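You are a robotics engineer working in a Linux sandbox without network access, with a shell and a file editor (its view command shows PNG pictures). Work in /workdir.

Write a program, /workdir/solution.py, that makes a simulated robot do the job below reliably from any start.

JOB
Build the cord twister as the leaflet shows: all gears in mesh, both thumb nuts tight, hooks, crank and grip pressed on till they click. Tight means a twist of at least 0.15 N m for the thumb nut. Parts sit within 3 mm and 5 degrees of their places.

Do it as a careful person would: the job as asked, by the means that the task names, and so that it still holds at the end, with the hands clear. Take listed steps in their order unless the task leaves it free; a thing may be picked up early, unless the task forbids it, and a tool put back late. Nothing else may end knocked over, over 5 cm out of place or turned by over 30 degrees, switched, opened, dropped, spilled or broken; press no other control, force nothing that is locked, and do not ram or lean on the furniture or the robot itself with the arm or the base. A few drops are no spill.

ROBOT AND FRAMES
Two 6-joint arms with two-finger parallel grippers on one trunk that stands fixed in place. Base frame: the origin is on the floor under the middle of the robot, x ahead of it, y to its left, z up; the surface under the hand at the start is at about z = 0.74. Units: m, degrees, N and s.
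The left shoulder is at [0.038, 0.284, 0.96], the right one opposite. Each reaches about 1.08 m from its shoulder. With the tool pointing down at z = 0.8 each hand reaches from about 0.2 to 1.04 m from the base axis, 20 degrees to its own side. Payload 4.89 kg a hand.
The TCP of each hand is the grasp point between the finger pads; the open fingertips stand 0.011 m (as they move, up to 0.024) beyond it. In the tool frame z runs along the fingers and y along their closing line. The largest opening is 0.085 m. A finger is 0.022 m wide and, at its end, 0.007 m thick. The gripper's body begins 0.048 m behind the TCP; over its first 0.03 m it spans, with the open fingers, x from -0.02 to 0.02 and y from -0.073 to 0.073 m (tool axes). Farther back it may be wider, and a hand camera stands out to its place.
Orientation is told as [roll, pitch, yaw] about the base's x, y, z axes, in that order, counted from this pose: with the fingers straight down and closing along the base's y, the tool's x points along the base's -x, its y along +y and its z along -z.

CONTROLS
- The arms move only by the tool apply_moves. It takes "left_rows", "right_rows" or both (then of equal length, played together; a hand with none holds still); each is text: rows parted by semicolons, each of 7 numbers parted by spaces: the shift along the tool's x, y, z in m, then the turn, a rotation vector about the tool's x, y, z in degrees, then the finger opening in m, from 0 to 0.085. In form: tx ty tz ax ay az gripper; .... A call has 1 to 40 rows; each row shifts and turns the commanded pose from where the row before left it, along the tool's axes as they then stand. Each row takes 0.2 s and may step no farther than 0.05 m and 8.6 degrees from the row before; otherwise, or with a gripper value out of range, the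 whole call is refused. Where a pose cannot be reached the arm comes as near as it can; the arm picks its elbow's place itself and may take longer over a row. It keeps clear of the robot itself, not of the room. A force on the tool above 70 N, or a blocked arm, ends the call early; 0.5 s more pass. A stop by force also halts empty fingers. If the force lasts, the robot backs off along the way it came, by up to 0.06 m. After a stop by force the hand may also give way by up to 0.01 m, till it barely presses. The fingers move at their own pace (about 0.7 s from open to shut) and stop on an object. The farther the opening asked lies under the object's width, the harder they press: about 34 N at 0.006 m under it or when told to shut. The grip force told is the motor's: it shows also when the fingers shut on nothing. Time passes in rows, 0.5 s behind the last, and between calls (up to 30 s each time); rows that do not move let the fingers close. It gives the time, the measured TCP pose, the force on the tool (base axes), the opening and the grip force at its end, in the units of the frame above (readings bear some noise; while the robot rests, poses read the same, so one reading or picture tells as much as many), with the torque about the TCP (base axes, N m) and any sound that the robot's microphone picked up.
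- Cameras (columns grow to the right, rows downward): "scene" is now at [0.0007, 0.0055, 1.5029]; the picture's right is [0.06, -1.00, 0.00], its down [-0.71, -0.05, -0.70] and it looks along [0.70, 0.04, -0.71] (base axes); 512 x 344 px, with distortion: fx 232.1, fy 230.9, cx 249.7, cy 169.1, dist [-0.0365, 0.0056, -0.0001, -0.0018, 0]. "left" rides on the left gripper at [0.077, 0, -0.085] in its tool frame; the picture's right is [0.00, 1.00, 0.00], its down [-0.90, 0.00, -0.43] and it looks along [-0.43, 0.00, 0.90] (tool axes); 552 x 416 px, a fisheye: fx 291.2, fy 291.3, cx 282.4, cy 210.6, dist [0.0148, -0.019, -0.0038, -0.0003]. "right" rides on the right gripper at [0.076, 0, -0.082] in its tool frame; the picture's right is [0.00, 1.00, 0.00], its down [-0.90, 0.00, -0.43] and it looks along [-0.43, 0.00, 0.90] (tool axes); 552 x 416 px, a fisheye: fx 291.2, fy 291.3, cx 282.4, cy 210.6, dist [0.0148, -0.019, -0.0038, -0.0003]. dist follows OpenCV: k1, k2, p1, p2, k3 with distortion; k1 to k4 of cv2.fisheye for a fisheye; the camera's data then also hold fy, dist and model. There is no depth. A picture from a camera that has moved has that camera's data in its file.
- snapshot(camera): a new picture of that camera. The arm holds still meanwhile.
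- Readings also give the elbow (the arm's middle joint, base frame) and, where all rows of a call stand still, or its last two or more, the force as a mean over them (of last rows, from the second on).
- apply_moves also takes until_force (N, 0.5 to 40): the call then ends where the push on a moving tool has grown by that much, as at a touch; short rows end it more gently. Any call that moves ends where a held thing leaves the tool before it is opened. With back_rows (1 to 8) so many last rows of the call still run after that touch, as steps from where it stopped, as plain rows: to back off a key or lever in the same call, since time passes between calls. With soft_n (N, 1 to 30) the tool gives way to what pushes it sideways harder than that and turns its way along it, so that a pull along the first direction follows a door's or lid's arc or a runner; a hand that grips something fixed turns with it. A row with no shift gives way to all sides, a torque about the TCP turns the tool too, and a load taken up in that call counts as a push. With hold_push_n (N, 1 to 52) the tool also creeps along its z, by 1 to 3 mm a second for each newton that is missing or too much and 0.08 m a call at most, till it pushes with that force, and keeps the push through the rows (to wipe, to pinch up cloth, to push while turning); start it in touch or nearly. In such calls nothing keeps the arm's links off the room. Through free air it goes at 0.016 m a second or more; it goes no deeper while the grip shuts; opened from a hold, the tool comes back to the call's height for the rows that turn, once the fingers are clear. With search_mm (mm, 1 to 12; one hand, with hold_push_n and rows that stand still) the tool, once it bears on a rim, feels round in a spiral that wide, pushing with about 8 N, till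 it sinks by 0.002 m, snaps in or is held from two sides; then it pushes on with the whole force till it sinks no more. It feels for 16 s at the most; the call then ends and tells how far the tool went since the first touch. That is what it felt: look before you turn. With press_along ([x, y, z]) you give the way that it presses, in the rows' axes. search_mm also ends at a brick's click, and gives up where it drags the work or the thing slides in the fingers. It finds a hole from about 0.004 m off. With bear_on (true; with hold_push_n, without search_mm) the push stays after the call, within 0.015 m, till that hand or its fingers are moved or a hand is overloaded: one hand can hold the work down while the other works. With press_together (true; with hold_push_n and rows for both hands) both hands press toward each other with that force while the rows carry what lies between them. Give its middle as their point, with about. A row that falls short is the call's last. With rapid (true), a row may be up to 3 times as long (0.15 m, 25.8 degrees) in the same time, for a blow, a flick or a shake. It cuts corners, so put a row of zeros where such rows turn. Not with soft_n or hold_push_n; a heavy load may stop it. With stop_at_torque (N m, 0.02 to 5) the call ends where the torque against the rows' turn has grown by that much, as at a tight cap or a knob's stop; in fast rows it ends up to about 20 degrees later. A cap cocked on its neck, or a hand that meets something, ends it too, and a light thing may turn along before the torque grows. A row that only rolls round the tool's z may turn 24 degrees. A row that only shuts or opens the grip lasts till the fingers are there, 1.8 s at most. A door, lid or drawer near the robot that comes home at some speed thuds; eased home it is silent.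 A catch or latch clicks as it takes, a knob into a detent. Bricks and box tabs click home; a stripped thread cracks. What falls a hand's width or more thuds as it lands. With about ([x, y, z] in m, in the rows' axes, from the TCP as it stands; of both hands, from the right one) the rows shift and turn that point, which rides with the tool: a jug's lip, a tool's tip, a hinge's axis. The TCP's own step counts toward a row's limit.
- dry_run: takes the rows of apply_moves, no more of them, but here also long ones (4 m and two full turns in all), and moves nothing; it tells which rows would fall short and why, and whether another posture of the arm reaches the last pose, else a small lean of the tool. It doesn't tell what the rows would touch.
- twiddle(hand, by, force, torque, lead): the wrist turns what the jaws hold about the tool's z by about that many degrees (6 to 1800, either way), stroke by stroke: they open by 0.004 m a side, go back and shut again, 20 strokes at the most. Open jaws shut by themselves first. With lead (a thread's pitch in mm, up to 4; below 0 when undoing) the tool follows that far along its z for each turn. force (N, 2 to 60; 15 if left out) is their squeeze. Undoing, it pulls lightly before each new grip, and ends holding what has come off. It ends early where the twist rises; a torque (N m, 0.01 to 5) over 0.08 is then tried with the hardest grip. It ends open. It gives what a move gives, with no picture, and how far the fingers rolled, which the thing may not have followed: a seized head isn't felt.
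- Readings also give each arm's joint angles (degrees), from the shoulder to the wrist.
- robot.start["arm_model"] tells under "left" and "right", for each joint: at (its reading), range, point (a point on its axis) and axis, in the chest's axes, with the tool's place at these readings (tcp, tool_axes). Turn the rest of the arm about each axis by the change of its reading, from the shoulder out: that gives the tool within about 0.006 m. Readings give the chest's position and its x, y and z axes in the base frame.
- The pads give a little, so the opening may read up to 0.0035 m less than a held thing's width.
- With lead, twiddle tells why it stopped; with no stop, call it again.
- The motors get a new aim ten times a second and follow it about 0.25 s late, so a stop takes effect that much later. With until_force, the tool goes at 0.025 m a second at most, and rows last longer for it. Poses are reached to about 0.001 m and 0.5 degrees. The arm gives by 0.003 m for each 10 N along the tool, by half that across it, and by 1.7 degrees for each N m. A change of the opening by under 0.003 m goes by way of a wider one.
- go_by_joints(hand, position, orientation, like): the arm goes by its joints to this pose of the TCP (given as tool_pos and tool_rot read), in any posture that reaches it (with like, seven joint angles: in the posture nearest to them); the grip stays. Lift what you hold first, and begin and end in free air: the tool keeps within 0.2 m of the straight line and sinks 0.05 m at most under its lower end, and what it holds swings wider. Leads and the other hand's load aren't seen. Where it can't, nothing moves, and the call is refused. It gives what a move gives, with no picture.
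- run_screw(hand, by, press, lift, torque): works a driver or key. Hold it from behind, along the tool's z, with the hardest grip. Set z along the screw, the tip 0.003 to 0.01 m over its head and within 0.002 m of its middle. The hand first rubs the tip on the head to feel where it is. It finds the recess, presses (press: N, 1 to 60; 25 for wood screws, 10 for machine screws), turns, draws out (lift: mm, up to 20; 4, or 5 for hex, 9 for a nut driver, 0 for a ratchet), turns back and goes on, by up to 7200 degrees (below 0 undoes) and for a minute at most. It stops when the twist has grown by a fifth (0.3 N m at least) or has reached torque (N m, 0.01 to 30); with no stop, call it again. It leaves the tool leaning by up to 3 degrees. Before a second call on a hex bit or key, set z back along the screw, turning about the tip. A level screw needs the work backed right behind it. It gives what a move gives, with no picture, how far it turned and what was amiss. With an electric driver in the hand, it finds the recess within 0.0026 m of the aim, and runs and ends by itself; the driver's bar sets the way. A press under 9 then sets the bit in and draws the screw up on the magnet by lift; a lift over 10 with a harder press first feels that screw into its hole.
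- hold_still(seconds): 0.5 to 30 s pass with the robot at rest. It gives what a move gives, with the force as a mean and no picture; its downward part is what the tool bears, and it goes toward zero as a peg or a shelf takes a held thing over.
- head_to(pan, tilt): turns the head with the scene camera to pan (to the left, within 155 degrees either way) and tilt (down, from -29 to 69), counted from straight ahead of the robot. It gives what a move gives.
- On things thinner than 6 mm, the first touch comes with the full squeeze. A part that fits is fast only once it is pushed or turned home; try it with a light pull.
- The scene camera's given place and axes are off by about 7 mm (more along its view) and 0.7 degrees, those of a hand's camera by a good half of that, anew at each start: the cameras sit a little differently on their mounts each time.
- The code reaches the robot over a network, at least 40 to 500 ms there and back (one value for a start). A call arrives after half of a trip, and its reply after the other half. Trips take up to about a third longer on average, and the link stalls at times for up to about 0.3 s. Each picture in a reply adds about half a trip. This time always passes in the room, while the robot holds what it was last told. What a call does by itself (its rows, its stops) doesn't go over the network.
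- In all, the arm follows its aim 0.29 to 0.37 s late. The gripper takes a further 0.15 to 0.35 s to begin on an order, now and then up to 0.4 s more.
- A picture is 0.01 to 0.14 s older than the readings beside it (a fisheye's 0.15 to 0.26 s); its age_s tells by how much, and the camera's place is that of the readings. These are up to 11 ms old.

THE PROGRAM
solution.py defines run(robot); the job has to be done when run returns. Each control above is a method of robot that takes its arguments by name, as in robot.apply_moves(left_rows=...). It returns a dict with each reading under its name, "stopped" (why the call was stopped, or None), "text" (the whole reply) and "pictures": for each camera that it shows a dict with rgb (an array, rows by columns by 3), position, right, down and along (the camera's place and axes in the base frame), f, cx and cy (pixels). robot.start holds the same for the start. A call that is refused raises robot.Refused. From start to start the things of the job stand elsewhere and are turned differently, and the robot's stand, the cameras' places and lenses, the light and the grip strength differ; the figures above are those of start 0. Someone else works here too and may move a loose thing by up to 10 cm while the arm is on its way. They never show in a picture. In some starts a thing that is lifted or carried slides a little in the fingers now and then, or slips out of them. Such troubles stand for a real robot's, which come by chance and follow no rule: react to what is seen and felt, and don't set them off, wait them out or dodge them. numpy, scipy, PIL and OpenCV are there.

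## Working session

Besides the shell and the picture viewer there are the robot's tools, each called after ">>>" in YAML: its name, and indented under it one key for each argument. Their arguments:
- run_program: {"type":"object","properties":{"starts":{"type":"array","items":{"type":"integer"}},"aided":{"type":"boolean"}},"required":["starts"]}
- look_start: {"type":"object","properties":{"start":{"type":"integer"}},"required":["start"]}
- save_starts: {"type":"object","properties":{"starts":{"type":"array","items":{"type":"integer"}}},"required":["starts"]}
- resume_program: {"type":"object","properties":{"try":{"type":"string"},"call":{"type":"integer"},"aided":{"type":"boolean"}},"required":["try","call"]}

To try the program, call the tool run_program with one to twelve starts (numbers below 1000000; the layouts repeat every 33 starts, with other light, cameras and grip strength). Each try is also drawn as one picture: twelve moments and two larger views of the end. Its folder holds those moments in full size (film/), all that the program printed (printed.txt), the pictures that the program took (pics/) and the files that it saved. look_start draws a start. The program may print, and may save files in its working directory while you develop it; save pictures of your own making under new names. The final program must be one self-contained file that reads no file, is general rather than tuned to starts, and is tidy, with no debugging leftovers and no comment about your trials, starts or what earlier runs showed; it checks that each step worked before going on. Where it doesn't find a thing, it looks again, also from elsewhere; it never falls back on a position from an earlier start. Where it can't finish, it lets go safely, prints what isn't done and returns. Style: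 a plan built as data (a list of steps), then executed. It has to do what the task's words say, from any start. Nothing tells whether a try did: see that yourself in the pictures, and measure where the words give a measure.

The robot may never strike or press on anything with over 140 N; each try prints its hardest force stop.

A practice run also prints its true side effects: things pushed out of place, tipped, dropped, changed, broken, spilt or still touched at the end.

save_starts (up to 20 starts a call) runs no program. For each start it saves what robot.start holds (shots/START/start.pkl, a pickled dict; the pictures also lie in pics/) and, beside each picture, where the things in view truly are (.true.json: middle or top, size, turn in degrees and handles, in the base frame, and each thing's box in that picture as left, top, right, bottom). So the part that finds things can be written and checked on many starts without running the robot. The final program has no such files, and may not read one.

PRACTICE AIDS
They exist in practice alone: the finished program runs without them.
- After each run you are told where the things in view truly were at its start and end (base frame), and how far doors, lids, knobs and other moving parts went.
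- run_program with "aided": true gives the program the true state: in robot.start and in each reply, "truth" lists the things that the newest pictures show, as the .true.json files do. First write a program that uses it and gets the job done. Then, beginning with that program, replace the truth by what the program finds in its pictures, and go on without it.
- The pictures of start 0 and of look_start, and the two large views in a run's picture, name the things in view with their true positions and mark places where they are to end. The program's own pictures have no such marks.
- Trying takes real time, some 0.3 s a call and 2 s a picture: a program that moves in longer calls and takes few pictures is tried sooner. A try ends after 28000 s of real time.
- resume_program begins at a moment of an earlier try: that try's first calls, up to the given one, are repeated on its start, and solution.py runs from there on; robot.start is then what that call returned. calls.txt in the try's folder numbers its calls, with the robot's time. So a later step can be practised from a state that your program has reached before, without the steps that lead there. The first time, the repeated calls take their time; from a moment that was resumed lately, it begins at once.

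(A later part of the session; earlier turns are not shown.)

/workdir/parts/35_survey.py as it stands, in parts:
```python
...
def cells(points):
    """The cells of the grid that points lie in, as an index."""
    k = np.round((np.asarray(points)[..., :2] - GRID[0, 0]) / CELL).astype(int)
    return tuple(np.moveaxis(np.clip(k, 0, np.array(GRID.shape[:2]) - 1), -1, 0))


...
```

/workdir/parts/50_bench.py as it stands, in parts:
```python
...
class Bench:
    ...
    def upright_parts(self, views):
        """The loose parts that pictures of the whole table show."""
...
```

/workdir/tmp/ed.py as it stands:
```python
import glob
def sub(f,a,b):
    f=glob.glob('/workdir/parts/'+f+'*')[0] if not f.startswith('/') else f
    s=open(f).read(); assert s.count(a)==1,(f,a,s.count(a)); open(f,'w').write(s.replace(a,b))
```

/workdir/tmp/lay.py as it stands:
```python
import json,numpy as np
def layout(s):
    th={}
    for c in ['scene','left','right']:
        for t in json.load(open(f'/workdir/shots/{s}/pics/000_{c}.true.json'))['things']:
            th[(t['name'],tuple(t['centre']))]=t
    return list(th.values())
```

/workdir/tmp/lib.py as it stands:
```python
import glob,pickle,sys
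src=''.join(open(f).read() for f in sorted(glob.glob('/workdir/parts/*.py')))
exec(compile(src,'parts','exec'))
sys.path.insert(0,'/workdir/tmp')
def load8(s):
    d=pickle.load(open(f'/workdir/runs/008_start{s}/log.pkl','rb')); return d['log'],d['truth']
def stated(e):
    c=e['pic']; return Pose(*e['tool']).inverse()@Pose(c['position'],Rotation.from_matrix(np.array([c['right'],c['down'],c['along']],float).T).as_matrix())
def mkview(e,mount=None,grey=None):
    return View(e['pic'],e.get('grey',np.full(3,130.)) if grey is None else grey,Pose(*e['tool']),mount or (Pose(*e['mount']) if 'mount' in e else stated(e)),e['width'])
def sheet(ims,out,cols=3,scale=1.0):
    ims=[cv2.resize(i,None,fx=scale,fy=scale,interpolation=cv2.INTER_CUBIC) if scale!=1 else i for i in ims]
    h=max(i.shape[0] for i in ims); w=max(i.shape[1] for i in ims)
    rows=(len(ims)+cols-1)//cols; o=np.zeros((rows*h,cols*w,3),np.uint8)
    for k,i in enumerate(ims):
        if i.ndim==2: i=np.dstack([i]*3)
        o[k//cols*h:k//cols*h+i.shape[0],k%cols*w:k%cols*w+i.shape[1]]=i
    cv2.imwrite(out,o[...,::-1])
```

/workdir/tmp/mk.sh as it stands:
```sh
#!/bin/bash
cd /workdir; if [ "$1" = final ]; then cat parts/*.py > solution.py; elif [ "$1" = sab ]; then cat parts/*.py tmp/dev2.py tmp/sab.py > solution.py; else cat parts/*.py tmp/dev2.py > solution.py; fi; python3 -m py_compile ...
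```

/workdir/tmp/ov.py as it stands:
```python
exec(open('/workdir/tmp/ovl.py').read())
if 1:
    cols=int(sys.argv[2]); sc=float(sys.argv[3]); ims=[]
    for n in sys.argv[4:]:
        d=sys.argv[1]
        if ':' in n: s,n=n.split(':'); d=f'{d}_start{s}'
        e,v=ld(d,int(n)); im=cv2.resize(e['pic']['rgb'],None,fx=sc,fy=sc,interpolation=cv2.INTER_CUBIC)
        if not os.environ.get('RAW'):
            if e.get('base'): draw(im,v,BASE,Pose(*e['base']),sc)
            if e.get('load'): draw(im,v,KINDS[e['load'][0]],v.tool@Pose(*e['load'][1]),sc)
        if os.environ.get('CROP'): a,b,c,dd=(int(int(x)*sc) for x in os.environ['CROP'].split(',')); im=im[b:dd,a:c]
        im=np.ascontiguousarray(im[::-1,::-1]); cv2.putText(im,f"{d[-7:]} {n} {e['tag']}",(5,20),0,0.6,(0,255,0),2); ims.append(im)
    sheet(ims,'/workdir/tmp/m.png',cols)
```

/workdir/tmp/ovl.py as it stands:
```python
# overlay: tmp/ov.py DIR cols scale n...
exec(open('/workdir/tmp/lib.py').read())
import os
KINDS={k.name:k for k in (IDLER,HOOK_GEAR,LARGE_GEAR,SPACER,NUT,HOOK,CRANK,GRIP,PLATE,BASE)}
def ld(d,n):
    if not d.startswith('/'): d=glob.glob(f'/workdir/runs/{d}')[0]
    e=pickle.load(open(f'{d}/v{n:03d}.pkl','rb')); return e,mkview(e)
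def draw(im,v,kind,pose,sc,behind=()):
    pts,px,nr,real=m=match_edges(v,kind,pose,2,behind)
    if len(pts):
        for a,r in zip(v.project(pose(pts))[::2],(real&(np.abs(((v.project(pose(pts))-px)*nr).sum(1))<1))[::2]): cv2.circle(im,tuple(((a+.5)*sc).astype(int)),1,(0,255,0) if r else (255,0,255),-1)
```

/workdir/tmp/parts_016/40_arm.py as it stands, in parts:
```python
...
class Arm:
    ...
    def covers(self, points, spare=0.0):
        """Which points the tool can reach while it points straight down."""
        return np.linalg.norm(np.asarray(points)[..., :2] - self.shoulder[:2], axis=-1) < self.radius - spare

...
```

View /workdir/tmp/m.png

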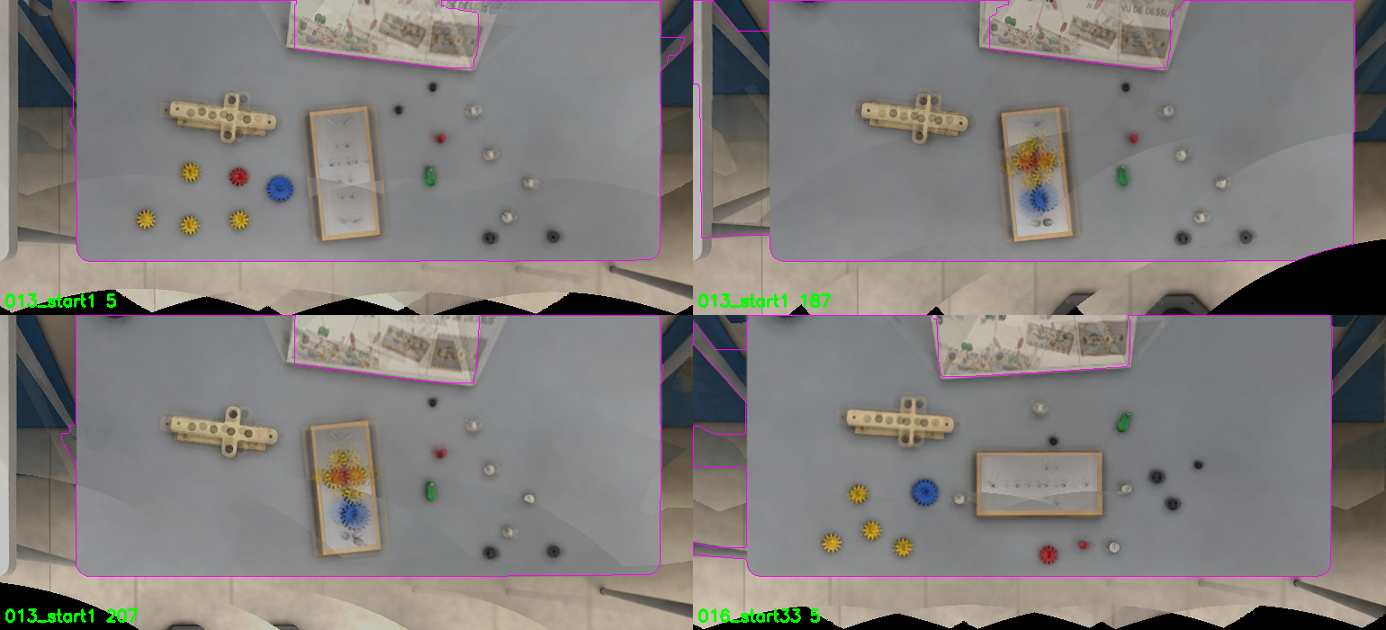

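```bash
cd /workdir/tmp; python3 - <<'E'
from ed import sub
sub('50','''    and those that may have fallen. `odds` tells for each cell how likely a lost part is to be there."""''',
'''    and those that may have fallen. `odds` tells for each cell how likely a lost part is to be there, and `stretch`
    is the range of y in which the kit lay at first, where the table surely is."""''')
sub('50','''        self.table = self.base = self.rest = None
''','''        self.table = self.stretch = self.base = self.rest = None
''')
sub('50','''        spots = spots[arm.covers(spots, 0.02) & (room[cells(spots)] > 0.01)]
''','''        spots = spots[arm.covers(spots, 0.02) & (room[cells(spots)] > 0.01) & (np.searchsorted(self.stretch, spots[:, 1]) == 1)]
''')
sub('60','''        parts = bench.upright_parts(every)
''','''        parts = bench.upright_parts(every)
        if first:
            bench.stretch = np.sort([thing.pose.p[1] for thing in (bench.base, *parts)])[[0, -1]]
''')
E
cd ../runs; for s in 42 44; do grep -B8 -A14 "slipped" 016_start$s/log.txt | cut -c1-220 | tail -24; echo; done; grep -h "lower False" 016*/log.txt | wc -l; grep -h "press" 016*/log.txt | wc -l;  grep -h "seated False" 016*/log.txt | wc -l;  grep -h -B8 "lower False" 016*/log.txt | cut -c1-200
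```

```text
--
 365 1065     see_base base [-0.2  0.   0. ] yaw -0.0 tilt 0.0 q 1.00
 365 1065     see_on_pin cord hook [-0.1 -0.2  0.6] yaw 0.0 tilt 0.0 q 0.91
 365 1065  seated True
 365 1065 STEP 13 cord hook
 365 1065  take right cord hook [ 944.3 -477.6  740. ] twist 0 lean 0 merit 10.0
 368 1070     sight top of a cord hook [ 0.4 -0.   0. ] q 0.94
 370 1076     held [-0.8  0.  27.4] 20.9 37.7
 371 1079    > ['stopped in row 11 (right hand): the held thing left the tool; the commanded pose is now the measured one'] [ 0.9 -3.1 -3. ] 0.1
 371 1079 TROUBLE the cord hook slipped from the fingers
 402 1137   INSPECT cord hook [ 996.8 -517.4  740. ] -> q 0.64 tilt 79 z -0 None
 402 1137 SURVEY 3 [('crank', 1016, -146), (' hook', 1025, -281), (' grip', 708, -647)]
 402 1137  take right cord hook [ 992.4 -511.4  749.8] twist 148 lean -12 merit 3.9
 406 1150     held [-13.8   0.   24.3] 20.3 37.9
 412 1169  let go [ 810.3 -499.9  741.8] lean 55 twist -39
 422 1190   INSPECT cord hook [ 810.3 -499.9  740. ] -> q 0.92 tilt 0 z -1 None
 422 1190 STEP 13 cord hook
 422 1190  take right cord hook [ 815.9 -510.7  740. ] twist 0 lean 0 merit 10.0
 425 1199     sight top of a cord hook [-0.2  0.1  0. ] q 0.98
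 427 1206     held [-0.3  0.  27.8] 20.8 37.4
 430 1211     inhand cord hook [-0.2 -0.   0. ] yaw 0.0 tilt 0.1 q 0.85
 430 1211     see_base base [ 0.4 -0.   0. ] yaw -0.1 tilt 0.0 q 1.00
 433 1214     inhand cord hook [-0.2 -0.   0. ] yaw 0.0 tilt 0.1 q 0.93
 433 1214     see_base base [-0.  -0.1  0. ] yaw 0.0 tilt 0.0 q 1.00

 114  244     see_base base [-0.   0.2  0. ] yaw -0.0 tilt 0.0 q 0.99
 114  244     see_on_pin hook gear [ 0.2  0.1 -0.8] yaw 0.5 tilt 0.0 q 0.86
 114  244  seated True
 114  244 STEP 4 hook gear
 114  244  take left hook gear [705.4 257.9 740. ] twist 0 lean 0 merit 10.0
 119  254     sight hook gear [ 0.2 -0.6  0. ] q 0.96
 121  260     held [-0.1  0.  34.3] 16.1 37.0
 122  264    > ['stopped in row 13 (left hand): the held thing left the tool; the commanded pose is now the measured one'] [ 0.1  0.2 -0.4] 0.2
 122  264 TROUBLE the hook gear slipped from the fingers
 153  332   INSPECT hook gear [699.1 173.2 740. ] -> q 0.92 tilt 0 z 1 None
 153  332 SURVEY 13 [('plate', 948, 99), ('pacer', 725, -434), ('pacer', 643, -164), ('b nut', 822, -387), ('b nut', 882, -491), (' grip', 657, -516), (' hook', 769, -430), ('crank', 791, -566), (' hook', 729, -668), (' 
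 153  332 STEP 4 hook gear
 153  332  take right hook gear [698.6 172.7 740. ] twist 0 lean 0 merit 10.0
 158  358     sight hook gear [ 0.3 -0.   0. ] q 0.90
 160  364     held [-0.5  0.  34.8] 15.6 37.7
 163  371     inhand hook gear [-0. -0.  0.] yaw -0.4 tilt 0.2 q 0.97
 163  371     see_base base [ 0.9 -0.4  0. ] yaw -0.0 tilt 0.0 q 0.99
 163  371     see_on_pin idler gear [-0.2 -0.2  0. ] yaw 0.9 tilt 0.0 q 0.87
 166  375     inhand hook gear [-0. -0.  0.] yaw -0.5 tilt 0.2 q 0.99
 166  375     see_base base [ 0.1 -0.2  0. ] yaw -0.0 tilt 0.0 q 0.98
 166  375     see_on_pin idler gear [-0.2 -0.2  0. ] yaw 1.0 tilt 0.0 q 0.82
 168  382  lower True [-0.2 -0.1  0.4] twist -145
 170  385  let go [ 745.8 -219.6  762.2] lean 0 twist -145

1
11
0
 366  977     inhand crank [-0.2  0.   0. ] yaw 2.9 tilt 0.4 q 0.33
 366  977     inhand crank [ 0.6 -0.  -0.4] yaw 0.1 tilt 3.8 q 0.33
 366  977     see_base base [-0.3 -0.2  0. ] yaw 0.0 tilt 0.0 q 1.00
 369  980     inhand crank [-0.1  0.2  0. ] yaw 1.5 tilt 0.3 q 0.30
 369  980     inhand crank [-0.3  0.   3.5] yaw 0.2 tilt 20.2 q 0.66
 369  980     see_base base [-0.3  0.   0. ] yaw 0.0 tilt 0.0 q 1.00
 371  984     press 10
 372  988    > ['the right tool went since the first touch: [0.0004, 0.0002, -0.0072]', 'stopped in row 5 (right hand): it sank and bears again, or is held from two sides; the commanded pose is now t'
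 372  988  lower False [ 0.3 -0.1  4.8] twist 156
```

```bash
cd /workdir/tmp; ./mk.sh; export OMP_NUM_THREADS=1; (EV="[mover(PLATE),slipper(CRANK,0)]" python3 mock.py 4 > m6.txt 2>&1 &) ; python3 mock.py 9 > m3.txt 2>&1; sleep 25; tail -n 8 m6.txt m3.txt | cut -c1-300; cd ../runs; for s in 016_start*; do echo $s $(grep -c "heard: snap" $s/log.txt) $(grep -c "torque asked" $s/texts.txt); done
```

```text
1903 solution.py
==> m6.txt <==

==> m3.txt <==
The cord twister is built.
== 9: on 17 picks 21 shots 94 calls 409 sim 1138 base moved [0. 0.] cpu 59 []
016_start33 6 2
016_start34 6 2
016_start35 6 2
016_start36 6 2
016_start37 6 2
016_start38 6 2
016_start39 6 2
016_start40 6 2
016_start41 6 2
016_start42 6 2
016_start43 6 2
016_start44 6 2
```

>>> run_program:
  starts: [45,46,47,48,49,50,51,52,69,70]

```text
start 45: the program ran to its end; ended at 1522 s after 558 calls; force stops 0; side effects: none; picture: runs/017_start45/film.png
truly, at the start (base frame, m): twister base middle [0.887, 0.06, 0.766], turned 174.0 degrees; idler gear middle [0.797, 0.258, 0.751], turned 17.0 degrees; large gear middle [0.802, 0.494, 0.755], turned 126.0 degrees; hook gear middle [0.73, 0.189, 0.755], turned 65.0 degrees; hook gear middle [0.81, 0.4, 0.755], turned 157.0 degrees; hook gear middle [0.661, 0.194, 0.755], turned -160.0 degrees; hook gear middle [0.711, 0.321, 0.755], turned -169.0 degrees; spacer middle [0.955, -0.349, 0.745], turned -83.0 degrees; cross plate middle [0.96, 0.318, 0.76], turned -83.0 degrees; thumb nut middle [0.988, -0.146, 0.747], turned 104.0 degrees; thumb nut middle [0.746, -0.331, 0.747], turned -146.0 degrees; cord hook middle [0.793, -0.257, 0.759], turned -144.0 degrees; cord hook middle [0.861, -0.162, 0.759], turned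 -99.0 degrees; cord hook middle [0.906, -0.168, 0.759], turned -59.0 degrees; cord hook middle [0.885, -0.371, 0.759], turned 131.0 degrees; crank middle [0.679, 0.001, 0.75], turned -105.0 degrees
truly, at the end (base frame, m): twister base middle [0.786, 0.121, 0.766], turned 175.0 degrees; idler gear middle [0.761, 0.123, 0.773], turned 7.0 degrees; large gear middle [0.842, 0.116, 0.777], turned 61.0 degrees; hook gear middle [0.764, 0.159, 0.777], turned 29.0 degrees; hook gear middle [0.758, 0.087, 0.777], turned 57.0 degrees; hook gear middle [0.797, 0.12, 0.777], turned 148.0 degrees; hook gear middle [0.725, 0.126, 0.777], turned 58.0 degrees; spacer middle [0.679, 0.13, 0.767], turned -46.0 degrees; cross plate middle [0.786, 0.121, 0.775], turned 175.0 degrees; thumb nut middle [0.679, 0.13, 0.786], turned 111.0 degrees; thumb nut middle [0.893, 0.111, 0.786], turned -147.0 degrees; cord hook middle [0.758, 0.087, 0.804], turned -149.0 degrees; cord hook middle [0.797, 0.12, 0.804], turned -107.0 degrees; cord hook middle [0.725, 0.126, 0.804], turned -36.0 degrees; cord hook middle [0.764, 0.159, 0.804], turned 160.0 degrees; crank middle [0.831, 0.117, 0.795], turned 173.0 degrees
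idler gear: the hook gear is not where it was
idler gear: the hook gear slipped from the fingers
The cord twister is built.

start 46: the program ran to its end; ended at 1132 s after 372 calls; force stops 0; side effects: none; picture: runs/017_start46/film.png
truly, at the start (base frame, m): twister base middle [0.778, 0.0, 0.766], turned -90.0 degrees; idler gear middle [0.654, 0.115, 0.751], turned 75.0 degrees; large gear middle [0.649, 0.197, 0.755], turned 73.0 degrees; hook gear middle [0.635, -0.056, 0.755], turned 130.0 degrees; hook gear middle [0.736, 0.212, 0.755], turned 110.0 degrees; hook gear middle [0.727, 0.327, 0.755], turned 27.0 degrees; hook gear middle [0.629, 0.379, 0.755], turned 108.0 degrees; spacer middle [0.84, -0.235, 0.745], turned 35.0 degrees; spacer middle [0.794, -0.228, 0.745], turned 65.0 degrees; cross plate middle [0.881, 0.3, 0.76], turned -96.0 degrees; thumb nut middle [0.631, -0.229, 0.747], turned 11.0 degrees; thumb nut middle [0.793, -0.464, 0.747], turned 7.0 degrees; cord hook middle [0.913, -0.05, 0.759], turned -22.0 degrees; cord hook middle [0.669, -0.351, 0.759], turned -101.0 degrees; cord hook middle [0.851, -0.37, 0.759], turned -141.0 degrees; cord hook middle [0.614, -0.399, 0.759], turned 145.0 degrees
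truly, at the end (base frame, m): twister base middle [0.777, 0.001, 0.766], turned -90.0 degrees; idler gear middle [0.777, -0.024, 0.773], turned 62.0 degrees; large gear middle [0.777, 0.057, 0.777], turned 131.0 degrees; hook gear middle [0.777, 0.013, 0.777], turned 163.0 degrees; hook gear middle [0.777, -0.06, 0.777], turned 43.0 degrees; hook gear middle [0.813, -0.023, 0.777], turned 14.0 degrees; hook gear middle [0.741, -0.024, 0.777], turned -76.0 degrees; cross plate middle [0.777, 0.001, 0.775], turned -90.0 degrees; thumb nut middle [0.776, 0.108, 0.786], turned 15.0 degrees; thumb nut middle [0.777, -0.106, 0.786], turned 12.0 degrees; cord hook middle [0.741, -0.024, 0.804], turned -37.0 degrees; cord hook middle [0.777, 0.013, 0.804], turned -74.0 degrees; cord hook middle [0.777, -0.06, 0.804], turned -118.0 degrees; cord hook middle [0.813, -0.023, 0.804], turned 165.0 degrees; crank middle [0.777, 0.047, 0.795], turned -90.0 degrees; crank grip middle [0.777, 0.032, 0.81], turned -105.0 degrees
The cord twister is built.

start 47: the program ran to its end; ended at 1308 s after 555 calls; force stops 0; side effects: none; picture: runs/017_start47/film.png
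truly, at the start (base frame, m): twister base middle [0.782, -0.075, 0.766], turned -93.0 degrees; idler gear middle [0.677, 0.151, 0.751], turned 146.0 degrees; large gear middle [0.731, 0.259, 0.755], turned -107.0 degrees; hook gear middle [0.645, -0.001, 0.755], turned 10.0 degrees; hook gear middle [0.655, 0.371, 0.755], turned 127.0 degrees; hook gear middle [0.969, 0.014, 0.755], turned -150.0 degrees; hook gear middle [0.752, 0.385, 0.755], turned 28.0 degrees; spacer middle [0.647, -0.076, 0.745], turned 8.0 degrees; spacer middle [0.933, -0.41, 0.745], turned 115.0 degrees; cross plate middle [0.88, 0.249, 0.76], turned -84.0 degrees; thumb nut middle [0.639, -0.334, 0.747], turned -144.0 degrees; thumb nut middle [0.841, -0.355, 0.747], turned 56.0 degrees; cord hook middle [0.901, -0.283, 0.759], turned -116.0 degrees; cord hook middle [0.767, -0.281, 0.759], turned 88.0 degrees; cord hook middle [0.934, -0.195, 0.759], turned 29.0 degrees; crank middle [0.911, -0.027, 0.75], turned 80.0 degrees
truly, at the end (base frame, m): twister base middle [0.783, -0.075, 0.766], turned -93.0 degrees; idler gear middle [0.781, -0.1, 0.773], turned 127.0 degrees; large gear middle [0.785, -0.019, 0.777], turned -6.0 degrees; hook gear middle [0.783, -0.064, 0.777], turned 94.0 degrees; hook gear middle [0.817, -0.102, 0.777], turned 92.0 degrees; hook gear middle [0.746, -0.099, 0.777], turned -27.0 degrees; hook gear middle [0.78, -0.136, 0.777], turned -117.0 degrees; cross plate middle [0.782, -0.076, 0.775], turned -93.0 degrees; thumb nut middle [0.778, -0.182, 0.786], turned -154.0 degrees; thumb nut middle [0.788, 0.031, 0.786], turned 55.0 degrees; cord hook middle [0.817, -0.102, 0.804], turned -113.0 degrees; cord hook middle [0.78, -0.136, 0.804], turned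 98.0 degrees; cord hook middle [0.746, -0.099, 0.804], turned -138.0 degrees; cord hook middle [0.783, -0.064, 0.804], turned 40.0 degrees; crank middle [0.785, -0.03, 0.795], turned -93.0 degrees; crank grip middle [0.784, -0.044, 0.81], turned -54.0 degrees
hook gear: the hook gear is not where it was
large gear: the base is not where it was
large gear: the base is not where it was
The cord twister is built.

start 48: the program ran to its end; ended at 1169 s after 419 calls; force stops 0; side effects: none; picture: runs/017_start48/film.png
truly, at the start (base frame, m): twister base middle [0.805, -0.055, 0.766], turned -93.0 degrees; idler gear middle [0.65, 0.385, 0.751], turned 85.0 degrees; large gear middle [0.656, 0.049, 0.755], turned -66.0 degrees; hook gear middle [0.695, 0.257, 0.755], turned -49.0 degrees; hook gear middle [0.714, 0.33, 0.755], turned -105.0 degrees; hook gear middle [0.789, 0.266, 0.755], turned 88.0 degrees; hook gear middle [0.746, 0.144, 0.755], turned 28.0 degrees; spacer middle [0.944, -0.28, 0.745], turned -123.0 degrees; spacer middle [0.898, -0.235, 0.745], turned -159.0 degrees; cross plate middle [0.923, 0.235, 0.76], turned -92.0 degrees; thumb nut middle [0.808, -0.271, 0.747], turned -179.0 degrees; thumb nut middle [0.654, -0.254, 0.747], turned 124.0 degrees; cord hook middle [0.747, -0.403, 0.759], turned -1.0 degrees; cord hook middle [0.795, -0.403, 0.759], turned 44.0 degrees; cord hook middle [0.905, -0.309, 0.759], turned -94.0 degrees; cord hook middle [0.768, -0.249, 0.759], turned -90.0 degrees
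truly, at the end (base frame, m): twister base middle [0.805, -0.053, 0.766], turned -93.0 degrees; idler gear middle [0.803, -0.078, 0.773], turned 50.0 degrees; large gear middle [0.808, 0.003, 0.777], turned 2.0 degrees; hook gear middle [0.839, -0.08, 0.777], turned -100.0 degrees; hook gear middle [0.768, -0.076, 0.777], turned 79.0 degrees; hook gear middle [0.802, -0.114, 0.777], turned -10.0 degrees; hook gear middle [0.805, -0.042, 0.777], turned 78.0 degrees; cross plate middle [0.804, -0.053, 0.775], turned -93.0 degrees; thumb nut middle [0.799, -0.16, 0.786], turned 167.0 degrees; thumb nut middle [0.81, 0.054, 0.786], turned 115.0 degrees; cord hook middle [0.768, -0.076, 0.804], turned 15.0 degrees; cord hook middle [0.839, -0.08, 0.804], turned 58.0 degrees; cord hook middle [0.802, -0.114, 0.804], turned -79.0 degrees; cord hook middle [0.805, -0.042, 0.805], turned -70.0 degrees; crank middle [0.807, -0.008, 0.795], turned -94.0 degrees; crank grip middle [0.806, -0.022, 0.81], turned 37.0 degrees
hook gear: the hook gear slipped from the fingers
hook gear: the left arm was stopped on its way
The cord twister is built.

start 49: the program ran to its end; ended at 1213 s after 429 calls; force stops 0; side effects: none; picture: runs/017_start49/film.png
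truly, at the start (base frame, m): twister base middle [0.811, -0.001, 0.766], turned 163.0 degrees; idler gear middle [0.633, 0.158, 0.751], turned 67.0 degrees; large gear middle [0.763, 0.184, 0.755], turned 160.0 degrees; hook gear middle [0.684, 0.532, 0.755], turned 47.0 degrees; hook gear middle [0.645, 0.412, 0.755], turned 82.0 degrees; hook gear middle [0.695, 0.279, 0.755], turned -165.0 degrees; hook gear middle [0.841, 0.502, 0.755], turned 34.0 degrees; spacer middle [0.72, -0.135, 0.745], turned 146.0 degrees; spacer middle [0.806, -0.31, 0.745], turned -50.0 degrees; cross plate middle [0.877, 0.293, 0.76], turned -92.0 degrees; thumb nut middle [0.625, -0.15, 0.747], turned 15.0 degrees; thumb nut middle [0.826, -0.176, 0.747], turned -17.0 degrees; cord hook middle [0.887, -0.275, 0.759], turned 114.0 degrees; cord hook middle [0.803, -0.48, 0.759], turned -80.0 degrees; cord hook middle [1.012, -0.145, 0.759], turned -33.0 degrees; cord hook middle [0.759, -0.443, 0.759], turned 88.0 degrees
truly, at the end (base frame, m): twister base middle [0.76, -0.01, 0.766], turned 163.0 degrees; idler gear middle [0.737, -0.003, 0.773], turned 54.0 degrees; large gear middle [0.814, -0.027, 0.777], turned 152.0 degrees; hook gear middle [0.747, 0.031, 0.777], turned 107.0 degrees; hook gear middle [0.702, 0.007, 0.777], turned -103.0 degrees; hook gear middle [0.771, -0.014, 0.777], turned 168.0 degrees; hook gear middle [0.726, -0.038, 0.777], turned -73.0 degrees; spacer middle [0.659, 0.02, 0.767], turned -52.0 degrees; cross plate middle [0.761, -0.011, 0.775], turned 163.0 degrees; thumb nut middle [0.658, 0.02, 0.786], turned 2.0 degrees; thumb nut middle [0.863, -0.041, 0.786], turned -38.0 degrees; cord hook middle [0.771, -0.014, 0.804], turned 134.0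 degrees; cord hook middle [0.726, -0.038, 0.804], turned -76.0 degrees; cord hook middle [0.747, 0.031, 0.804], turned -38.0 degrees; cord hook middle [0.702, 0.007, 0.804], turned 124.0 degrees; crank middle [0.804, -0.024, 0.795], turned 165.0 degrees
hook gear: the hook gear is not where it was
The cord twister is built.

start 50: the program ran to its end; ended at 1144 s after 398 calls; force stops 0; side effects: none; picture: runs/017_start50/film.png
truly, at the start (base frame, m): twister base middle [0.822, -0.126, 0.766], turned -66.0 degrees; idler gear middle [0.661, 0.242, 0.751], turned -170.0 degrees; large gear middle [0.761, 0.264, 0.755], turned 81.0 degrees; hook gear middle [0.729, 0.114, 0.755], turned 114.0 degrees; hook gear middle [0.684, 0.346, 0.755], turned 123.0 degrees; hook gear middle [0.651, 0.117, 0.755], turned -65.0 degrees; hook gear middle [0.642, -0.002, 0.755], turned 116.0 degrees; spacer middle [0.984, -0.432, 0.745], turned -142.0 degrees; spacer middle [0.613, -0.126, 0.745], turned 150.0 degrees; cross plate middle [0.879, 0.227, 0.76], turned -91.0 degrees; thumb nut middle [0.698, -0.399, 0.747], turned -107.0 degrees; thumb nut middle [0.928, -0.558, 0.747], turned 101.0 degrees; cord hook middle [0.734, -0.47, 0.759], turned -179.0 degrees; cord hook middle [0.728, -0.312, 0.759], turned 88.0 degrees; cord hook middle [0.773, -0.524, 0.759], turned 88.0 degrees; cord hook middle [0.776, -0.437, 0.759], turned -89.0 degrees
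truly, at the end (base frame, m): twister base middle [0.821, -0.126, 0.766], turned -66.0 degrees; idler gear middle [0.831, -0.148, 0.773], turned 161.0 degrees; large gear middle [0.798, -0.075, 0.777], turned 146.0 degrees; hook gear middle [0.846, -0.181, 0.777], turned 21.0 degrees; hook gear middle [0.798, -0.163, 0.777], turned -68.0 degrees; hook gear middle [0.816, -0.116, 0.777], turned 172.0 degrees; cross plate middle [0.821, -0.125, 0.775], turned -66.0 degrees; thumb nut middle [0.777, -0.028, 0.786], turned -109.0 degrees; thumb nut middle [0.864, -0.223, 0.786], turned 108.0 degrees; cord hook middle [0.864, -0.134, 0.804], turned -143.0 degrees; cord hook middle [0.816, -0.116, 0.804], turned 103.0 degrees; cord hook middle [0.798, -0.163, 0.804], turned 126.0 degrees; cord hook middle [0.846, -0.181, 0.804], turned -70.0 degrees; crank middle [0.803, -0.084, 0.795], turned -65.0 degrees; crank grip middle [0.808, -0.097, 0.81], turned 90.0 degrees
The cord twister is built.

start 51: the program ran to its end; ended at 1283 s after 480 calls; force stops 0; side effects: none; picture: runs/017_start51/film.png
truly, at the start (base frame, m): twister base middle [0.835, 0.083, 0.766], turned -90.0 degrees; idler gear middle [0.718, 0.479, 0.751], turned 142.0 degrees; large gear middle [0.815, 0.395, 0.755], turned 22.0 degrees; hook gear middle [0.821, 0.292, 0.755], turned 2.0 degrees; hook gear middle [0.689, 0.374, 0.755], turned -57.0 degrees; hook gear middle [0.696, 0.153, 0.755], turned 70.0 degrees; hook gear middle [0.742, 0.267, 0.755], turned 69.0 degrees; spacer middle [0.966, -0.049, 0.745], turned 110.0 degrees; spacer middle [0.653, 0.221, 0.745], turned 131.0 degrees; cross plate middle [0.938, 0.38, 0.76], turned -90.0 degrees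; thumb nut middle [0.725, -0.085, 0.747], turned 77.0 degrees; thumb nut middle [0.824, -0.146, 0.747], turned -39.0 degrees; cord hook middle [0.666, -0.224, 0.759], turned 48.0 degrees; cord hook middle [0.695, 0.085, 0.759], turned 150.0 degrees; cord hook middle [0.735, -0.14, 0.759], turned 76.0 degrees; cord hook middle [0.855, -0.247, 0.759], turned 121.0 degrees
truly, at the end (base frame, m): twister base middle [0.831, 0.084, 0.766], turned -90.0 degrees; idler gear middle [0.831, 0.059, 0.773], turned 108.0 degrees; large gear middle [0.832, 0.14, 0.777], turned 62.0 degrees; hook gear middle [0.867, 0.058, 0.777], turned -4.0 degrees; hook gear middle [0.795, 0.059, 0.777], turned 116.0 degrees; hook gear middle [0.832, 0.095, 0.777], turned 145.0 degrees; hook gear middle [0.831, 0.023, 0.777], turned -4.0 degrees; spacer middle [0.83, -0.023, 0.767], turned 94.0 degrees; cross plate middle [0.832, 0.083, 0.775], turned -90.0 degrees; thumb nut middle [0.832, 0.191, 0.786], turned 86.0 degrees; thumb nut middle [0.831, -0.023, 0.786], turned -51.0 degrees; cord hook middle [0.867, 0.058, 0.804], turned 80.0 degrees; cord hook middle [0.832, 0.095, 0.804], turned 153.0 degrees; cord hook middle [0.831, 0.023, 0.804], turned 88.0 degrees; cord hook middle [0.795, 0.059, 0.804], turned 123.0 degrees; crank middle [0.832, 0.129, 0.795], turned -90.0 degrees
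large gear: the large gear slipped from the fingers
The cord twister is built.

start 52: the program ran to its end; ended at 1254 s after 498 calls; force stops 0; side effects: none; picture: runs/017_start52/film.png
truly, at the start (base frame, m): twister base middle [0.783, -0.053, 0.766], turned -90.0 degrees; idler gear middle [0.938, -0.022, 0.751], turned -163.0 degrees; large gear middle [0.666, 0.3, 0.755], turned -25.0 degrees; hook gear middle [0.7, 0.423, 0.755], turned 173.0 degrees; hook gear middle [0.619, 0.038, 0.755], turned -82.0 degrees; hook gear middle [0.646, 0.218, 0.755], turned -155.0 degrees; hook gear middle [0.64, 0.13, 0.755], turned -127.0 degrees; spacer middle [0.623, -0.14, 0.745], turned 154.0 degrees; spacer middle [0.763, -0.226, 0.745], turned -149.0 degrees; cross plate middle [0.829, 0.244, 0.76], turned -64.0 degrees; thumb nut middle [0.661, -0.46, 0.747], turned -106.0 degrees; thumb nut middle [0.727, -0.353, 0.747], turned 179.0 degrees; cord hook middle [0.92, -0.244, 0.759], turned 173.0 degrees; cord hook middle [0.985, -0.329, 0.759], turned 117.0 degrees; cord hook middle [0.668, -0.135, 0.759], turned -62.0 degrees; cord hook middle [0.844, -0.276, 0.759], turned -5.0 degrees
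truly, at the end (base frame, m): twister base middle [0.777, -0.056, 0.766], turned -92.0 degrees; idler gear middle [0.777, -0.081, 0.773], turned -175.0 degrees; large gear middle [0.779, 0.0, 0.777], turned 71.0 degrees; hook gear middle [0.74, -0.08, 0.777], turned -23.0 degrees; hook gear middle [0.778, -0.045, 0.777], turned -53.0 degrees; hook gear middle [0.813, -0.082, 0.777], turned 159.0 degrees; hook gear middle [0.776, -0.117, 0.777], turned 96.0 degrees; cross plate middle [0.778, -0.057, 0.775], turned -92.0 degrees; thumb nut middle [0.774, -0.163, 0.786], turned -102.0 degrees; thumb nut middle [0.78, 0.051, 0.786], turned -172.0 degrees; cord hook middle [0.813, -0.082, 0.804], turned 174.0 degrees; cord hook middle [0.74, -0.08, 0.804], turned 137.0 degrees; cord hook middle [0.778, -0.045, 0.804], turned -58.0 degrees; cord hook middle [0.776, -0.117, 0.804], turned 7.0 degrees; crank middle [0.778, -0.011, 0.795], turned -93.0 degrees; crank grip middle [0.778, -0.025, 0.81], turned 132.0 degrees
hook gear: the hook gear slipped from the fingers
crank grip: the crank grip slipped from the fingers
crank grip: the crank grip has tipped in the fingers
The cord twister is built.

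start 69: the program ran to its end; ended at 1253 s after 486 calls; force stops 0; side effects: none; picture: runs/017_start69/film.png
truly, at the start (base frame, m): twister base middle [0.831, -0.107, 0.766], turned -7.0 degrees; idler gear middle [0.64, 0.126, 0.751], turned -79.0 degrees; large gear middle [0.63, -0.088, 0.755], turned -97.0 degrees; hook gear middle [0.686, 0.356, 0.755], turned -63.0 degrees; hook gear middle [0.685, 0.263, 0.755], turned 82.0 degrees; hook gear middle [0.731, 0.025, 0.755], turned -24.0 degrees; hook gear middle [0.76, 0.183, 0.755], turned -167.0 degrees; spacer middle [0.933, -0.445, 0.745], turned -77.0 degrees; spacer middle [0.922, -0.401, 0.745], turned 66.0 degrees; cross plate middle [0.932, 0.138, 0.76], turned -91.0 degrees; thumb nut middle [0.627, -0.599, 0.747], turned 27.0 degrees; thumb nut middle [0.844, -0.403, 0.747], turned 41.0 degrees; cord hook middle [0.713, -0.362, 0.759], turned 75.0 degrees; cord hook middle [0.816, -0.525, 0.759], turned -93.0 degrees; cord hook middle [0.921, -0.29, 0.759], turned -50.0 degrees; cord hook middle [0.664, -0.352, 0.759], turned -160.0 degrees
truly, at the end (base frame, m): twister base middle [0.791, -0.107, 0.766], turned -7.0 degrees; idler gear middle [0.815, -0.11, 0.773], turned -80.0 degrees; large gear middle [0.735, -0.1, 0.777], turned 4.0 degrees; hook gear middle [0.811, -0.146, 0.777], turned 170.0 degrees; hook gear middle [0.82, -0.074, 0.777], turned 111.0 degrees; hook gear middle [0.78, -0.106, 0.777], turned 80.0 degrees; hook gear middle [0.851, -0.115, 0.777], turned 140.0 degrees; spacer middle [0.897, -0.12, 0.767], turned -56.0 degrees; spacer middle [0.685, -0.094, 0.767], turned 111.0 degrees; cross plate middle [0.791, -0.108, 0.775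], turned -7.0 degrees; thumb nut middle [0.897, -0.12, 0.786], turned 45.0 degrees; thumb nut middle [0.684, -0.094, 0.786], turned 13.0 degrees; cord hook middle [0.851, -0.115, 0.804], turned 94.0 degrees; cord hook middle [0.811, -0.146, 0.804], turned 5.0 degrees; cord hook middle [0.78, -0.106, 0.804], turned -36.0 degrees; cord hook middle [0.82, -0.074, 0.804], turned -79.0 degrees
cross plate: the cross plate slipped from the fingers
The cord twister is built.

start 70: the program ran to its end; ended at 1553 s after 594 calls; force stops 0; side effects: none; picture: runs/017_start70/film.png
truly, at the start (base frame, m): twister base middle [0.833, -0.176, 0.766], turned -7.0 degrees; idler gear middle [0.72, 0.14, 0.751], turned 137.0 degrees; large gear middle [0.907, 0.048, 0.755], turned -4.0 degrees; hook gear middle [0.586, 0.224, 0.755], turned -36.0 degrees; hook gear middle [0.691, 0.294, 0.755], turned 36.0 degrees; hook gear middle [1.017, 0.101, 0.755], turned -94.0 degrees; hook gear middle [0.686, 0.032, 0.755], turned 103.0 degrees; spacer middle [0.673, -0.471, 0.745], turned -130.0 degrees; spacer middle [0.683, -0.03, 0.745], turned -117.0 degrees; cross plate middle [0.848, 0.221, 0.76], turned -95.0 degrees; thumb nut middle [0.634, -0.158, 0.747], turned -78.0 degrees; thumb nut middle [0.749, -0.346, 0.747], turned 121.0 degrees; cord hook middle [0.865, -0.36, 0.759], turned 176.0 degrees; cord hook middle [0.93, -0.345, 0.759], turned 34.0 degrees; cord hook middle [0.69, -0.32, 0.759], turned 55.0 degrees; cord hook middle [0.719, -0.471, 0.759], turned -4.0 degrees
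truly, at the end (base frame, m): twister base middle [0.813, -0.176, 0.766], turned -7.0 degrees; idler gear middle [0.838, -0.179, 0.773], turned 133.0 degrees; large gear middle [0.757, -0.17, 0.777], turned 126.0 degrees; hook gear middle [0.873, -0.183, 0.777], turned -71.0 degrees; hook gear middle [0.842, -0.143, 0.777], turned 78.0 degrees; hook gear middle [0.834, -0.215, 0.777], turned 169.0 degrees; hook gear middle [0.802, -0.175, 0.777], turned -132.0 degrees; cross plate middle [0.813, -0.176, 0.775], turned -6.0 degrees; thumb nut middle [0.706, -0.164, 0.786], turned -106.0 degrees; thumb nut middle [0.919, -0.188, 0.786], turned 148.0 degrees; cord hook middle [0.842, -0.143, 0.804], turned -98.0 degrees; cord hook middle [0.873, -0.183, 0.804], turned 45.0 degrees; cord hook middle [0.802, -0.175, 0.804], turned 76.0 degrees; cord hook middle [0.834, -0.215, 0.804], turned 87.0 degrees; crank middle [0.768, -0.171, 0.795], turned -7.0 degrees; crank grip middle [0.782, -0.173, 0.81], turned -132.0 degrees
spacer: the spacer slipped from the fingers
crank: the crank slipped from the fingers
crank: the crank slipped from the fingers
The cord twister is built.
```

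```bash
cd /workdir/runs; cat ../tmp/m6.txt | cut -c1-300; grep -E "TROUBLE|REFUSED|short|Traceback|INSPECT|lower False|seated False" 017_start*/log.txt | cut -c1-200; for s in 017_start*; do echo $s $(grep -c "heard: snap" $s/log.txt) $(grep -c "torque asked" $s/texts.txt); done
```

```text
cross plate: the cross plate is not where it was
The cord twister is built.
== 4: on 17 picks 22 shots 109 calls 457 sim 1221 base moved [-0.02 -0.  ] cpu 86 []
017_start45/log.txt:  51  109 TROUBLE the hook gear is not where it was
017_start45/log.txt:  82  178   INSPECT hook gear [693.6 110.6 740. ] -> q 0.93 tilt 0 z 1 None
017_start45/log.txt:  90  212 TROUBLE the hook gear slipped from the fingers
017_start45/log.txt: 121  279   INSPECT hook gear [854. 322. 756.] -> q 0.96 tilt 130 z 0 None
017_start45/log.txt: 140  338   INSPECT hook gear [710.3 429.9 740. ] -> q 0.93 tilt 0 z 1 None
017_start47/log.txt:  66  114 TROUBLE the hook gear is not where it was
017_start47/log.txt:  95  169   INSPECT hook gear [655.3  84.9 740. ] -> q 0.93 tilt 0 z 2 None
017_start47/log.txt: 216  399 TROUBLE the base is not where it was
017_start47/log.txt: 255  475 TROUBLE the base is not where it was
017_start48/log.txt: 123  260 TROUBLE the hook gear slipped from the fingers
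017_start48/log.txt: 124  261 TROUBLE the left arm was stopped on its way
017_start48/log.txt: 153  324   INSPECT hook gear [ 669.5 -159.   740. ] -> q 0.93 tilt 0 z 0 None
017_start49/log.txt: 113  230 TROUBLE the hook gear is not where it was
017_start49/log.txt: 144  293   INSPECT hook gear [788.5 529.3 740. ] -> q 0.91 tilt 0 z 1 None
017_start51/log.txt: 140  264 TROUBLE the large gear slipped from the fingers
017_start51/log.txt: 171  323   INSPECT large gear [824. 214. 770.] -> q 0.90 tilt 174 z -1 None
017_start51/log.txt: 192  392   INSPECT large gear [ 730.1 -320.1  740. ] -> q 0.98 tilt 141 z -0 None
017_start51/log.txt: 211  455   INSPECT large gear [ 730.4 -339.8  740. ] -> q 0.96 tilt 0 z -0 None
017_start52/log.txt: 116  224 TROUBLE the hook gear slipped from the fingers
017_start52/log.txt: 145  279   INSPECT hook gear [687.1 141.3 740. ] -> q 0.92 tilt 0 z 1 None
017_start52/log.txt: 412 1083 TROUBLE the crank grip slipped from the fingers
017_start52/log.txt: 443 1136   INSPECT crank grip [1022. -332.  740.] -> q 0.98 tilt 85 z -0 None
017_start52/log.txt: 462 1183   INSPECT crank grip [ 810.5 -340.1  740. ] -> q 0.99 tilt 0 z -0 None
017_start52/log.txt: 473 1205 TROUBLE the crank grip has tipped in the fingers
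017_start69/log.txt: 265  518 TROUBLE the cross plate slipped from the fingers
017_start69/log.txt: 296  591   INSPECT cross plate [ 738.1 -183.1  756. ] -> q 0.98 tilt 17 z -1 None
017_start69/log.txt: 315  637   INSPECT cross plate [ 740.1 -270.   740. ] -> q 1.00 tilt 0 z -1 None
017_start70/log.txt: 226  420 TROUBLE the spacer slipped from the fingers
017_start70/log.txt: 257  480   INSPECT spacer [ 801.  -454.5  740. ] -> q 1.00 tilt 0 z -0 None
017_start70/log.txt: 431 1100 TROUBLE the crank slipped from the fingers
017_start70/log.txt: 462 1151   INSPECT crank [ 797.5 -278.5  740. ] -> q 0.95 tilt 164 z -1 None
017_start70/log.txt: 481 1220   INSPECT crank [ 790.1 -331.1  740. ] -> q 0.96 tilt 165 z -1 None
017_start70/log.txt: 501 1294   INSPECT crank [ 800.1 -330.9  740. ] -> q 0.90 tilt 0 z -0 None
017_start70/log.txt: 507 1336 TROUBLE the crank slipped from the fingers
017_start70/log.txt: 538 1389   INSPECT crank [ 762.9 -331.3  740. ] -> q 0.95 tilt 165 z -1 None
017_start70/log.txt: 558 1466   INSPECT crank [ 770.5 -340.2  740. ] -> q 0.89 tilt 0 z -0 None
017_start45 6 2
017_start46 6 2
017_start47 6 2
017_start48 6 2
017_start49 6 2
017_start50 6 2
017_start51 6 2
017_start52 6 2
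017_start69 6 2
017_start70 6 2
```

```bash
cd /workdir/runs; grep -B14 -A3 "base is not where" 017_start47/log.txt | cut -c1-200; grep -B3 -A3 "stopped on its way" 017_start48/log.txt | cut -c1-260; grep -A12 "^#12[34] " 017_start48/texts.txt | cut -c1-250; sed -n '/ 462 1183/,$p' 017_start52/log.txt | cut -c1-200
```

```text
 199  372  lower True [0.  0.  0.1] twist 135
 201  375  let go [745.2 -99.  761.9] lean 0 twist 135
 203  377     see_base base [-0.1  0.2  0. ] yaw -0.0 tilt 0.0 q 0.99
 203  377     see_on_pin hook gear [-0.1  0.  -1.1] yaw -0.9 tilt 0.0 q 0.86
 203  377  seated True
 203  377 STEP 5 large gear
 203  377  take left large gear [730.9 257.6 740. ] twist 0 lean 0 merit 10.0
 208  386     sight large gear [1.2 1.8 0. ] q 0.96
 210  391     held [-0.5  0.  34.3] 15.7 26.0
 213  396     inhand large gear [ 0.1  0.  -0. ] yaw -0.3 tilt 0.3 q 0.89
 213  396     see_base base [0.2 0.  0. ] yaw -0.1 tilt 0.0 q 0.66
 213  396     see_on_pin hook gear [0. 0. 0.] yaw 0.0 tilt 0.0 q 0.00
 216  399     inhand large gear [ 0. -0. -0.] yaw 0.0 tilt 0.2 q 0.94
 216  399     see_base base [-0.4  2.1  0. ] yaw 0.3 tilt 0.0 q 0.59
 216  399 TROUBLE the base is not where it was
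 221  410  let go [780.3 140.3 740. ] lean 0 twist 10
 242  436 SURVEY 12 [('plate', 881, 248), ('pacer', 933, -410), ('b nut', 840, -354), ('b nut', 638, -334), (' hook', 766, -280), (' grip', 716, -245), (' hook', 900, -282), (' hook', 934, -195), (' h
 242  436 STEP 5 large gear
 242  436  take left large gear [779.9 140.  740. ] twist 0 lean 0 merit 10.0
 247  462     sight large gear [ 0.1 -0.3  0. ] q 0.96
 249  467     held [-0.  0. 34.] 15.9 25.8
 252  472     inhand large gear [-0.  0. -0.] yaw -0.1 tilt 0.1 q 0.99
 252  472     see_base base [-0.2  2.5  0. ] yaw -0.5 tilt 0.0 q 0.65
 252  472     see_on_pin hook gear [-0.1 -1.   0. ] yaw 0.6 tilt 0.0 q 0.72
 255  475     inhand large gear [-0.  0. -0.] yaw -0.1 tilt 0.1 q 0.97
 255  475     see_base base [-0.1 -0.4  0. ] yaw -0.0 tilt 0.0 q 0.51
 255  475 TROUBLE the base is not where it was
 275  500 SURVEY 11 [('plate', 881, 249), ('pacer', 934, -410), ('pacer', 647, -75), ('b nut', 841, -354), (' grip', 716, -245), ('b nut', 638, -334), (' hook', 767, -279), (' hook', 900, -282), (' ho
 282  528  let go [650.1 379.9 739.9] lean 0 twist 10
 303  552 SURVEY 12 [('plate', 880, 248), ('pacer', 647, -75), ('b nut', 840, -354), ('b nut', 640, -334), (' grip', 716, -245), (' hook', 766, -279), (' hook', 900, -282), (' hook', 968, -69), ('cran
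 120  252     held [-0.4  0.  34.6] 16.1 37.5
 123  260 TROUBLE the hook gear slipped from the fingers
 124  261    > ['stopped in row 2 (left hand): the held thing left the tool; the commanded pose is now the measured one'] [ 1.  -0.1 -1.2] 0.0
 124  261 TROUBLE the left arm was stopped on its way
 153  324   INSPECT hook gear [ 669.5 -159.   740. ] -> q 0.93 tilt 0 z 0 None
 153  324 SURVEY 14 [('plate', 921, 234), ('pacer', 944, -279), ('pacer', 898, -234), ('b nut', 653, -252), ('b nut', 808, -271), (' grip', 680, -87), ('crank', 892, -498), (' hook', 746, -403), (' hook', 904, -308), (' hook', 793, -402), (' gear', 655, 48), (
 153  324 STEP 3 hook gear
#123 apply_moves {'left_rows': 17, 'until_force': 4}
time_s: 260.2
left_tool_pos: [0.6686, -0.1598, 0.7937]
left_tool_rot: [0.5, -0.1, -44.4]
left_force: [-0.5, -0.9, 1.2]
left_wrist_torque: [-0.01, -0.01, 0.0]
left_width: 0.0
left_grasp_force: 28.0
stopped in row 8 (left hand): the force on the tool changed by as much as was asked; the commanded pose now lies on the row's line, as far along as the tool got

#124 apply_moves {'left_rows': 18}
time_s: 261.4
left_tool_pos: [0.67, -0.1598, 0.7966]
left_tool_rot: [0.5, -0.1, -44.4]
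left_force: [1.0, -0.1, -1.2]
left_wrist_torque: [-0.03, -0.03, 0.02]
left_width: 0.0
left_grasp_force: 30.7
stopped in row 2 (left hand): the held thing left the tool; the commanded pose is now the measured one

#125 apply_moves {'left_rows': 18}
time_s: 266.1
left_tool_pos: [0.6496, 0.4218, 1.0002]
 462 1183   INSPECT crank grip [ 810.5 -340.1  740. ] -> q 0.99 tilt 0 z -0 None
 462 1183 STEP 16 crank grip
 462 1183  take right crank grip [ 810.1 -341.2  740. ] twist 0 lean 0 merit 10.0
 465 1191     sight crank grip [-0.2  0.1  0. ] q 0.98
 467 1196     held [ 0.2  0.  31.4] 16.8 31.9
 470 1202     inhand crank grip [-0.3  0.2  0. ] yaw -0.0 tilt 0.2 q 0.88
 470 1202     see_base base [ 0.6 -0.2  0. ] yaw 0.4 tilt 0.0 q 1.00
 470 1202     see_on_pin crank [0. 0. 0.] yaw 0.0 tilt 0.0 q 0.00
 473 1205     inhand crank grip [-0.6  0.1  0. ] yaw -0.0 tilt 0.1 q 0.66
 473 1205     inhand crank grip [ 5.3  0.1 -1.2] yaw -0.2 tilt 11.0 q 0.73
 473 1205     see_base base [ 0.2 -0.2  0. ] yaw 0.1 tilt 0.0 q 1.00
 473 1205     see_on_pin crank [0. 0. 0.] yaw 0.0 tilt 0.0 q 0.00
 473 1205 TROUBLE the crank grip has tipped in the fingers
 478 1218  let go [659.4 -30.3 744.5] lean 11 twist -11
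 479 1220 STEP 16 crank grip
 479 1220  take right crank grip [659.4 -30.3 740. ] twist 0 lean 0 merit 10.0
 482 1224     sight crank grip [2.5 0.4 0. ] q 0.95
 484 1230     held [ 0.   0.  30.6] 16.2 31.8
 487 1236     inhand crank grip [-0.1  0.   0. ] yaw -0.0 tilt 0.0 q 0.94
 487 1236     see_base base [0.  0.3 0. ] yaw -0.0 tilt 0.0 q 1.00
 487 1236     see_on_pin crank [0. 0. 0.] yaw 0.0 tilt 0.0 q 0.00
 490 1239     inhand crank grip [-0.5  0.   0. ] yaw -0.0 tilt 0.1 q 0.71
 490 1239     see_base base [0.  0.3 0. ] yaw -0.0 tilt 0.0 q 1.00
 490 1239     see_on_pin crank [0. 0. 0.] yaw 0.0 tilt 0.0 q 0.00
 492 1244    > ['heard: snap'] [-0.1  0.7  0. ] 16.2
 492 1244  lower True [-0.4 -0.6 -0. ] twist -110
 494 1247  let go [777.6 -25.5 796.5] lean 0 twist -110
 496 1249     see_base base [-0.2 -0.4  0. ] yaw 0.0 tilt 0.0 q 1.00
 496 1249     see_on_pin crank grip [-0.2 -0.1 -0.8] yaw 0.0 tilt 0.0 q 0.91
 496 1249  seated True
 498 1254 END
```

```bash
cd /workdir/tmp; ls ../runs/017_start47/v2[01]*.pkl ../runs/017_start47/v25*.pkl ../runs/017_start52/v4[67]*.pkl | xargs -n1 basename | tr '\n' ' '; python3 ov.py 017 3 0.85 47:216 47:255 52:473
```

```text
v203.pkl v208.pkl v213.pkl v216.pkl v252.pkl v255.pkl v258.pkl v460.pkl v462.pkl v465.pkl v470.pkl v473.pkl 
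```

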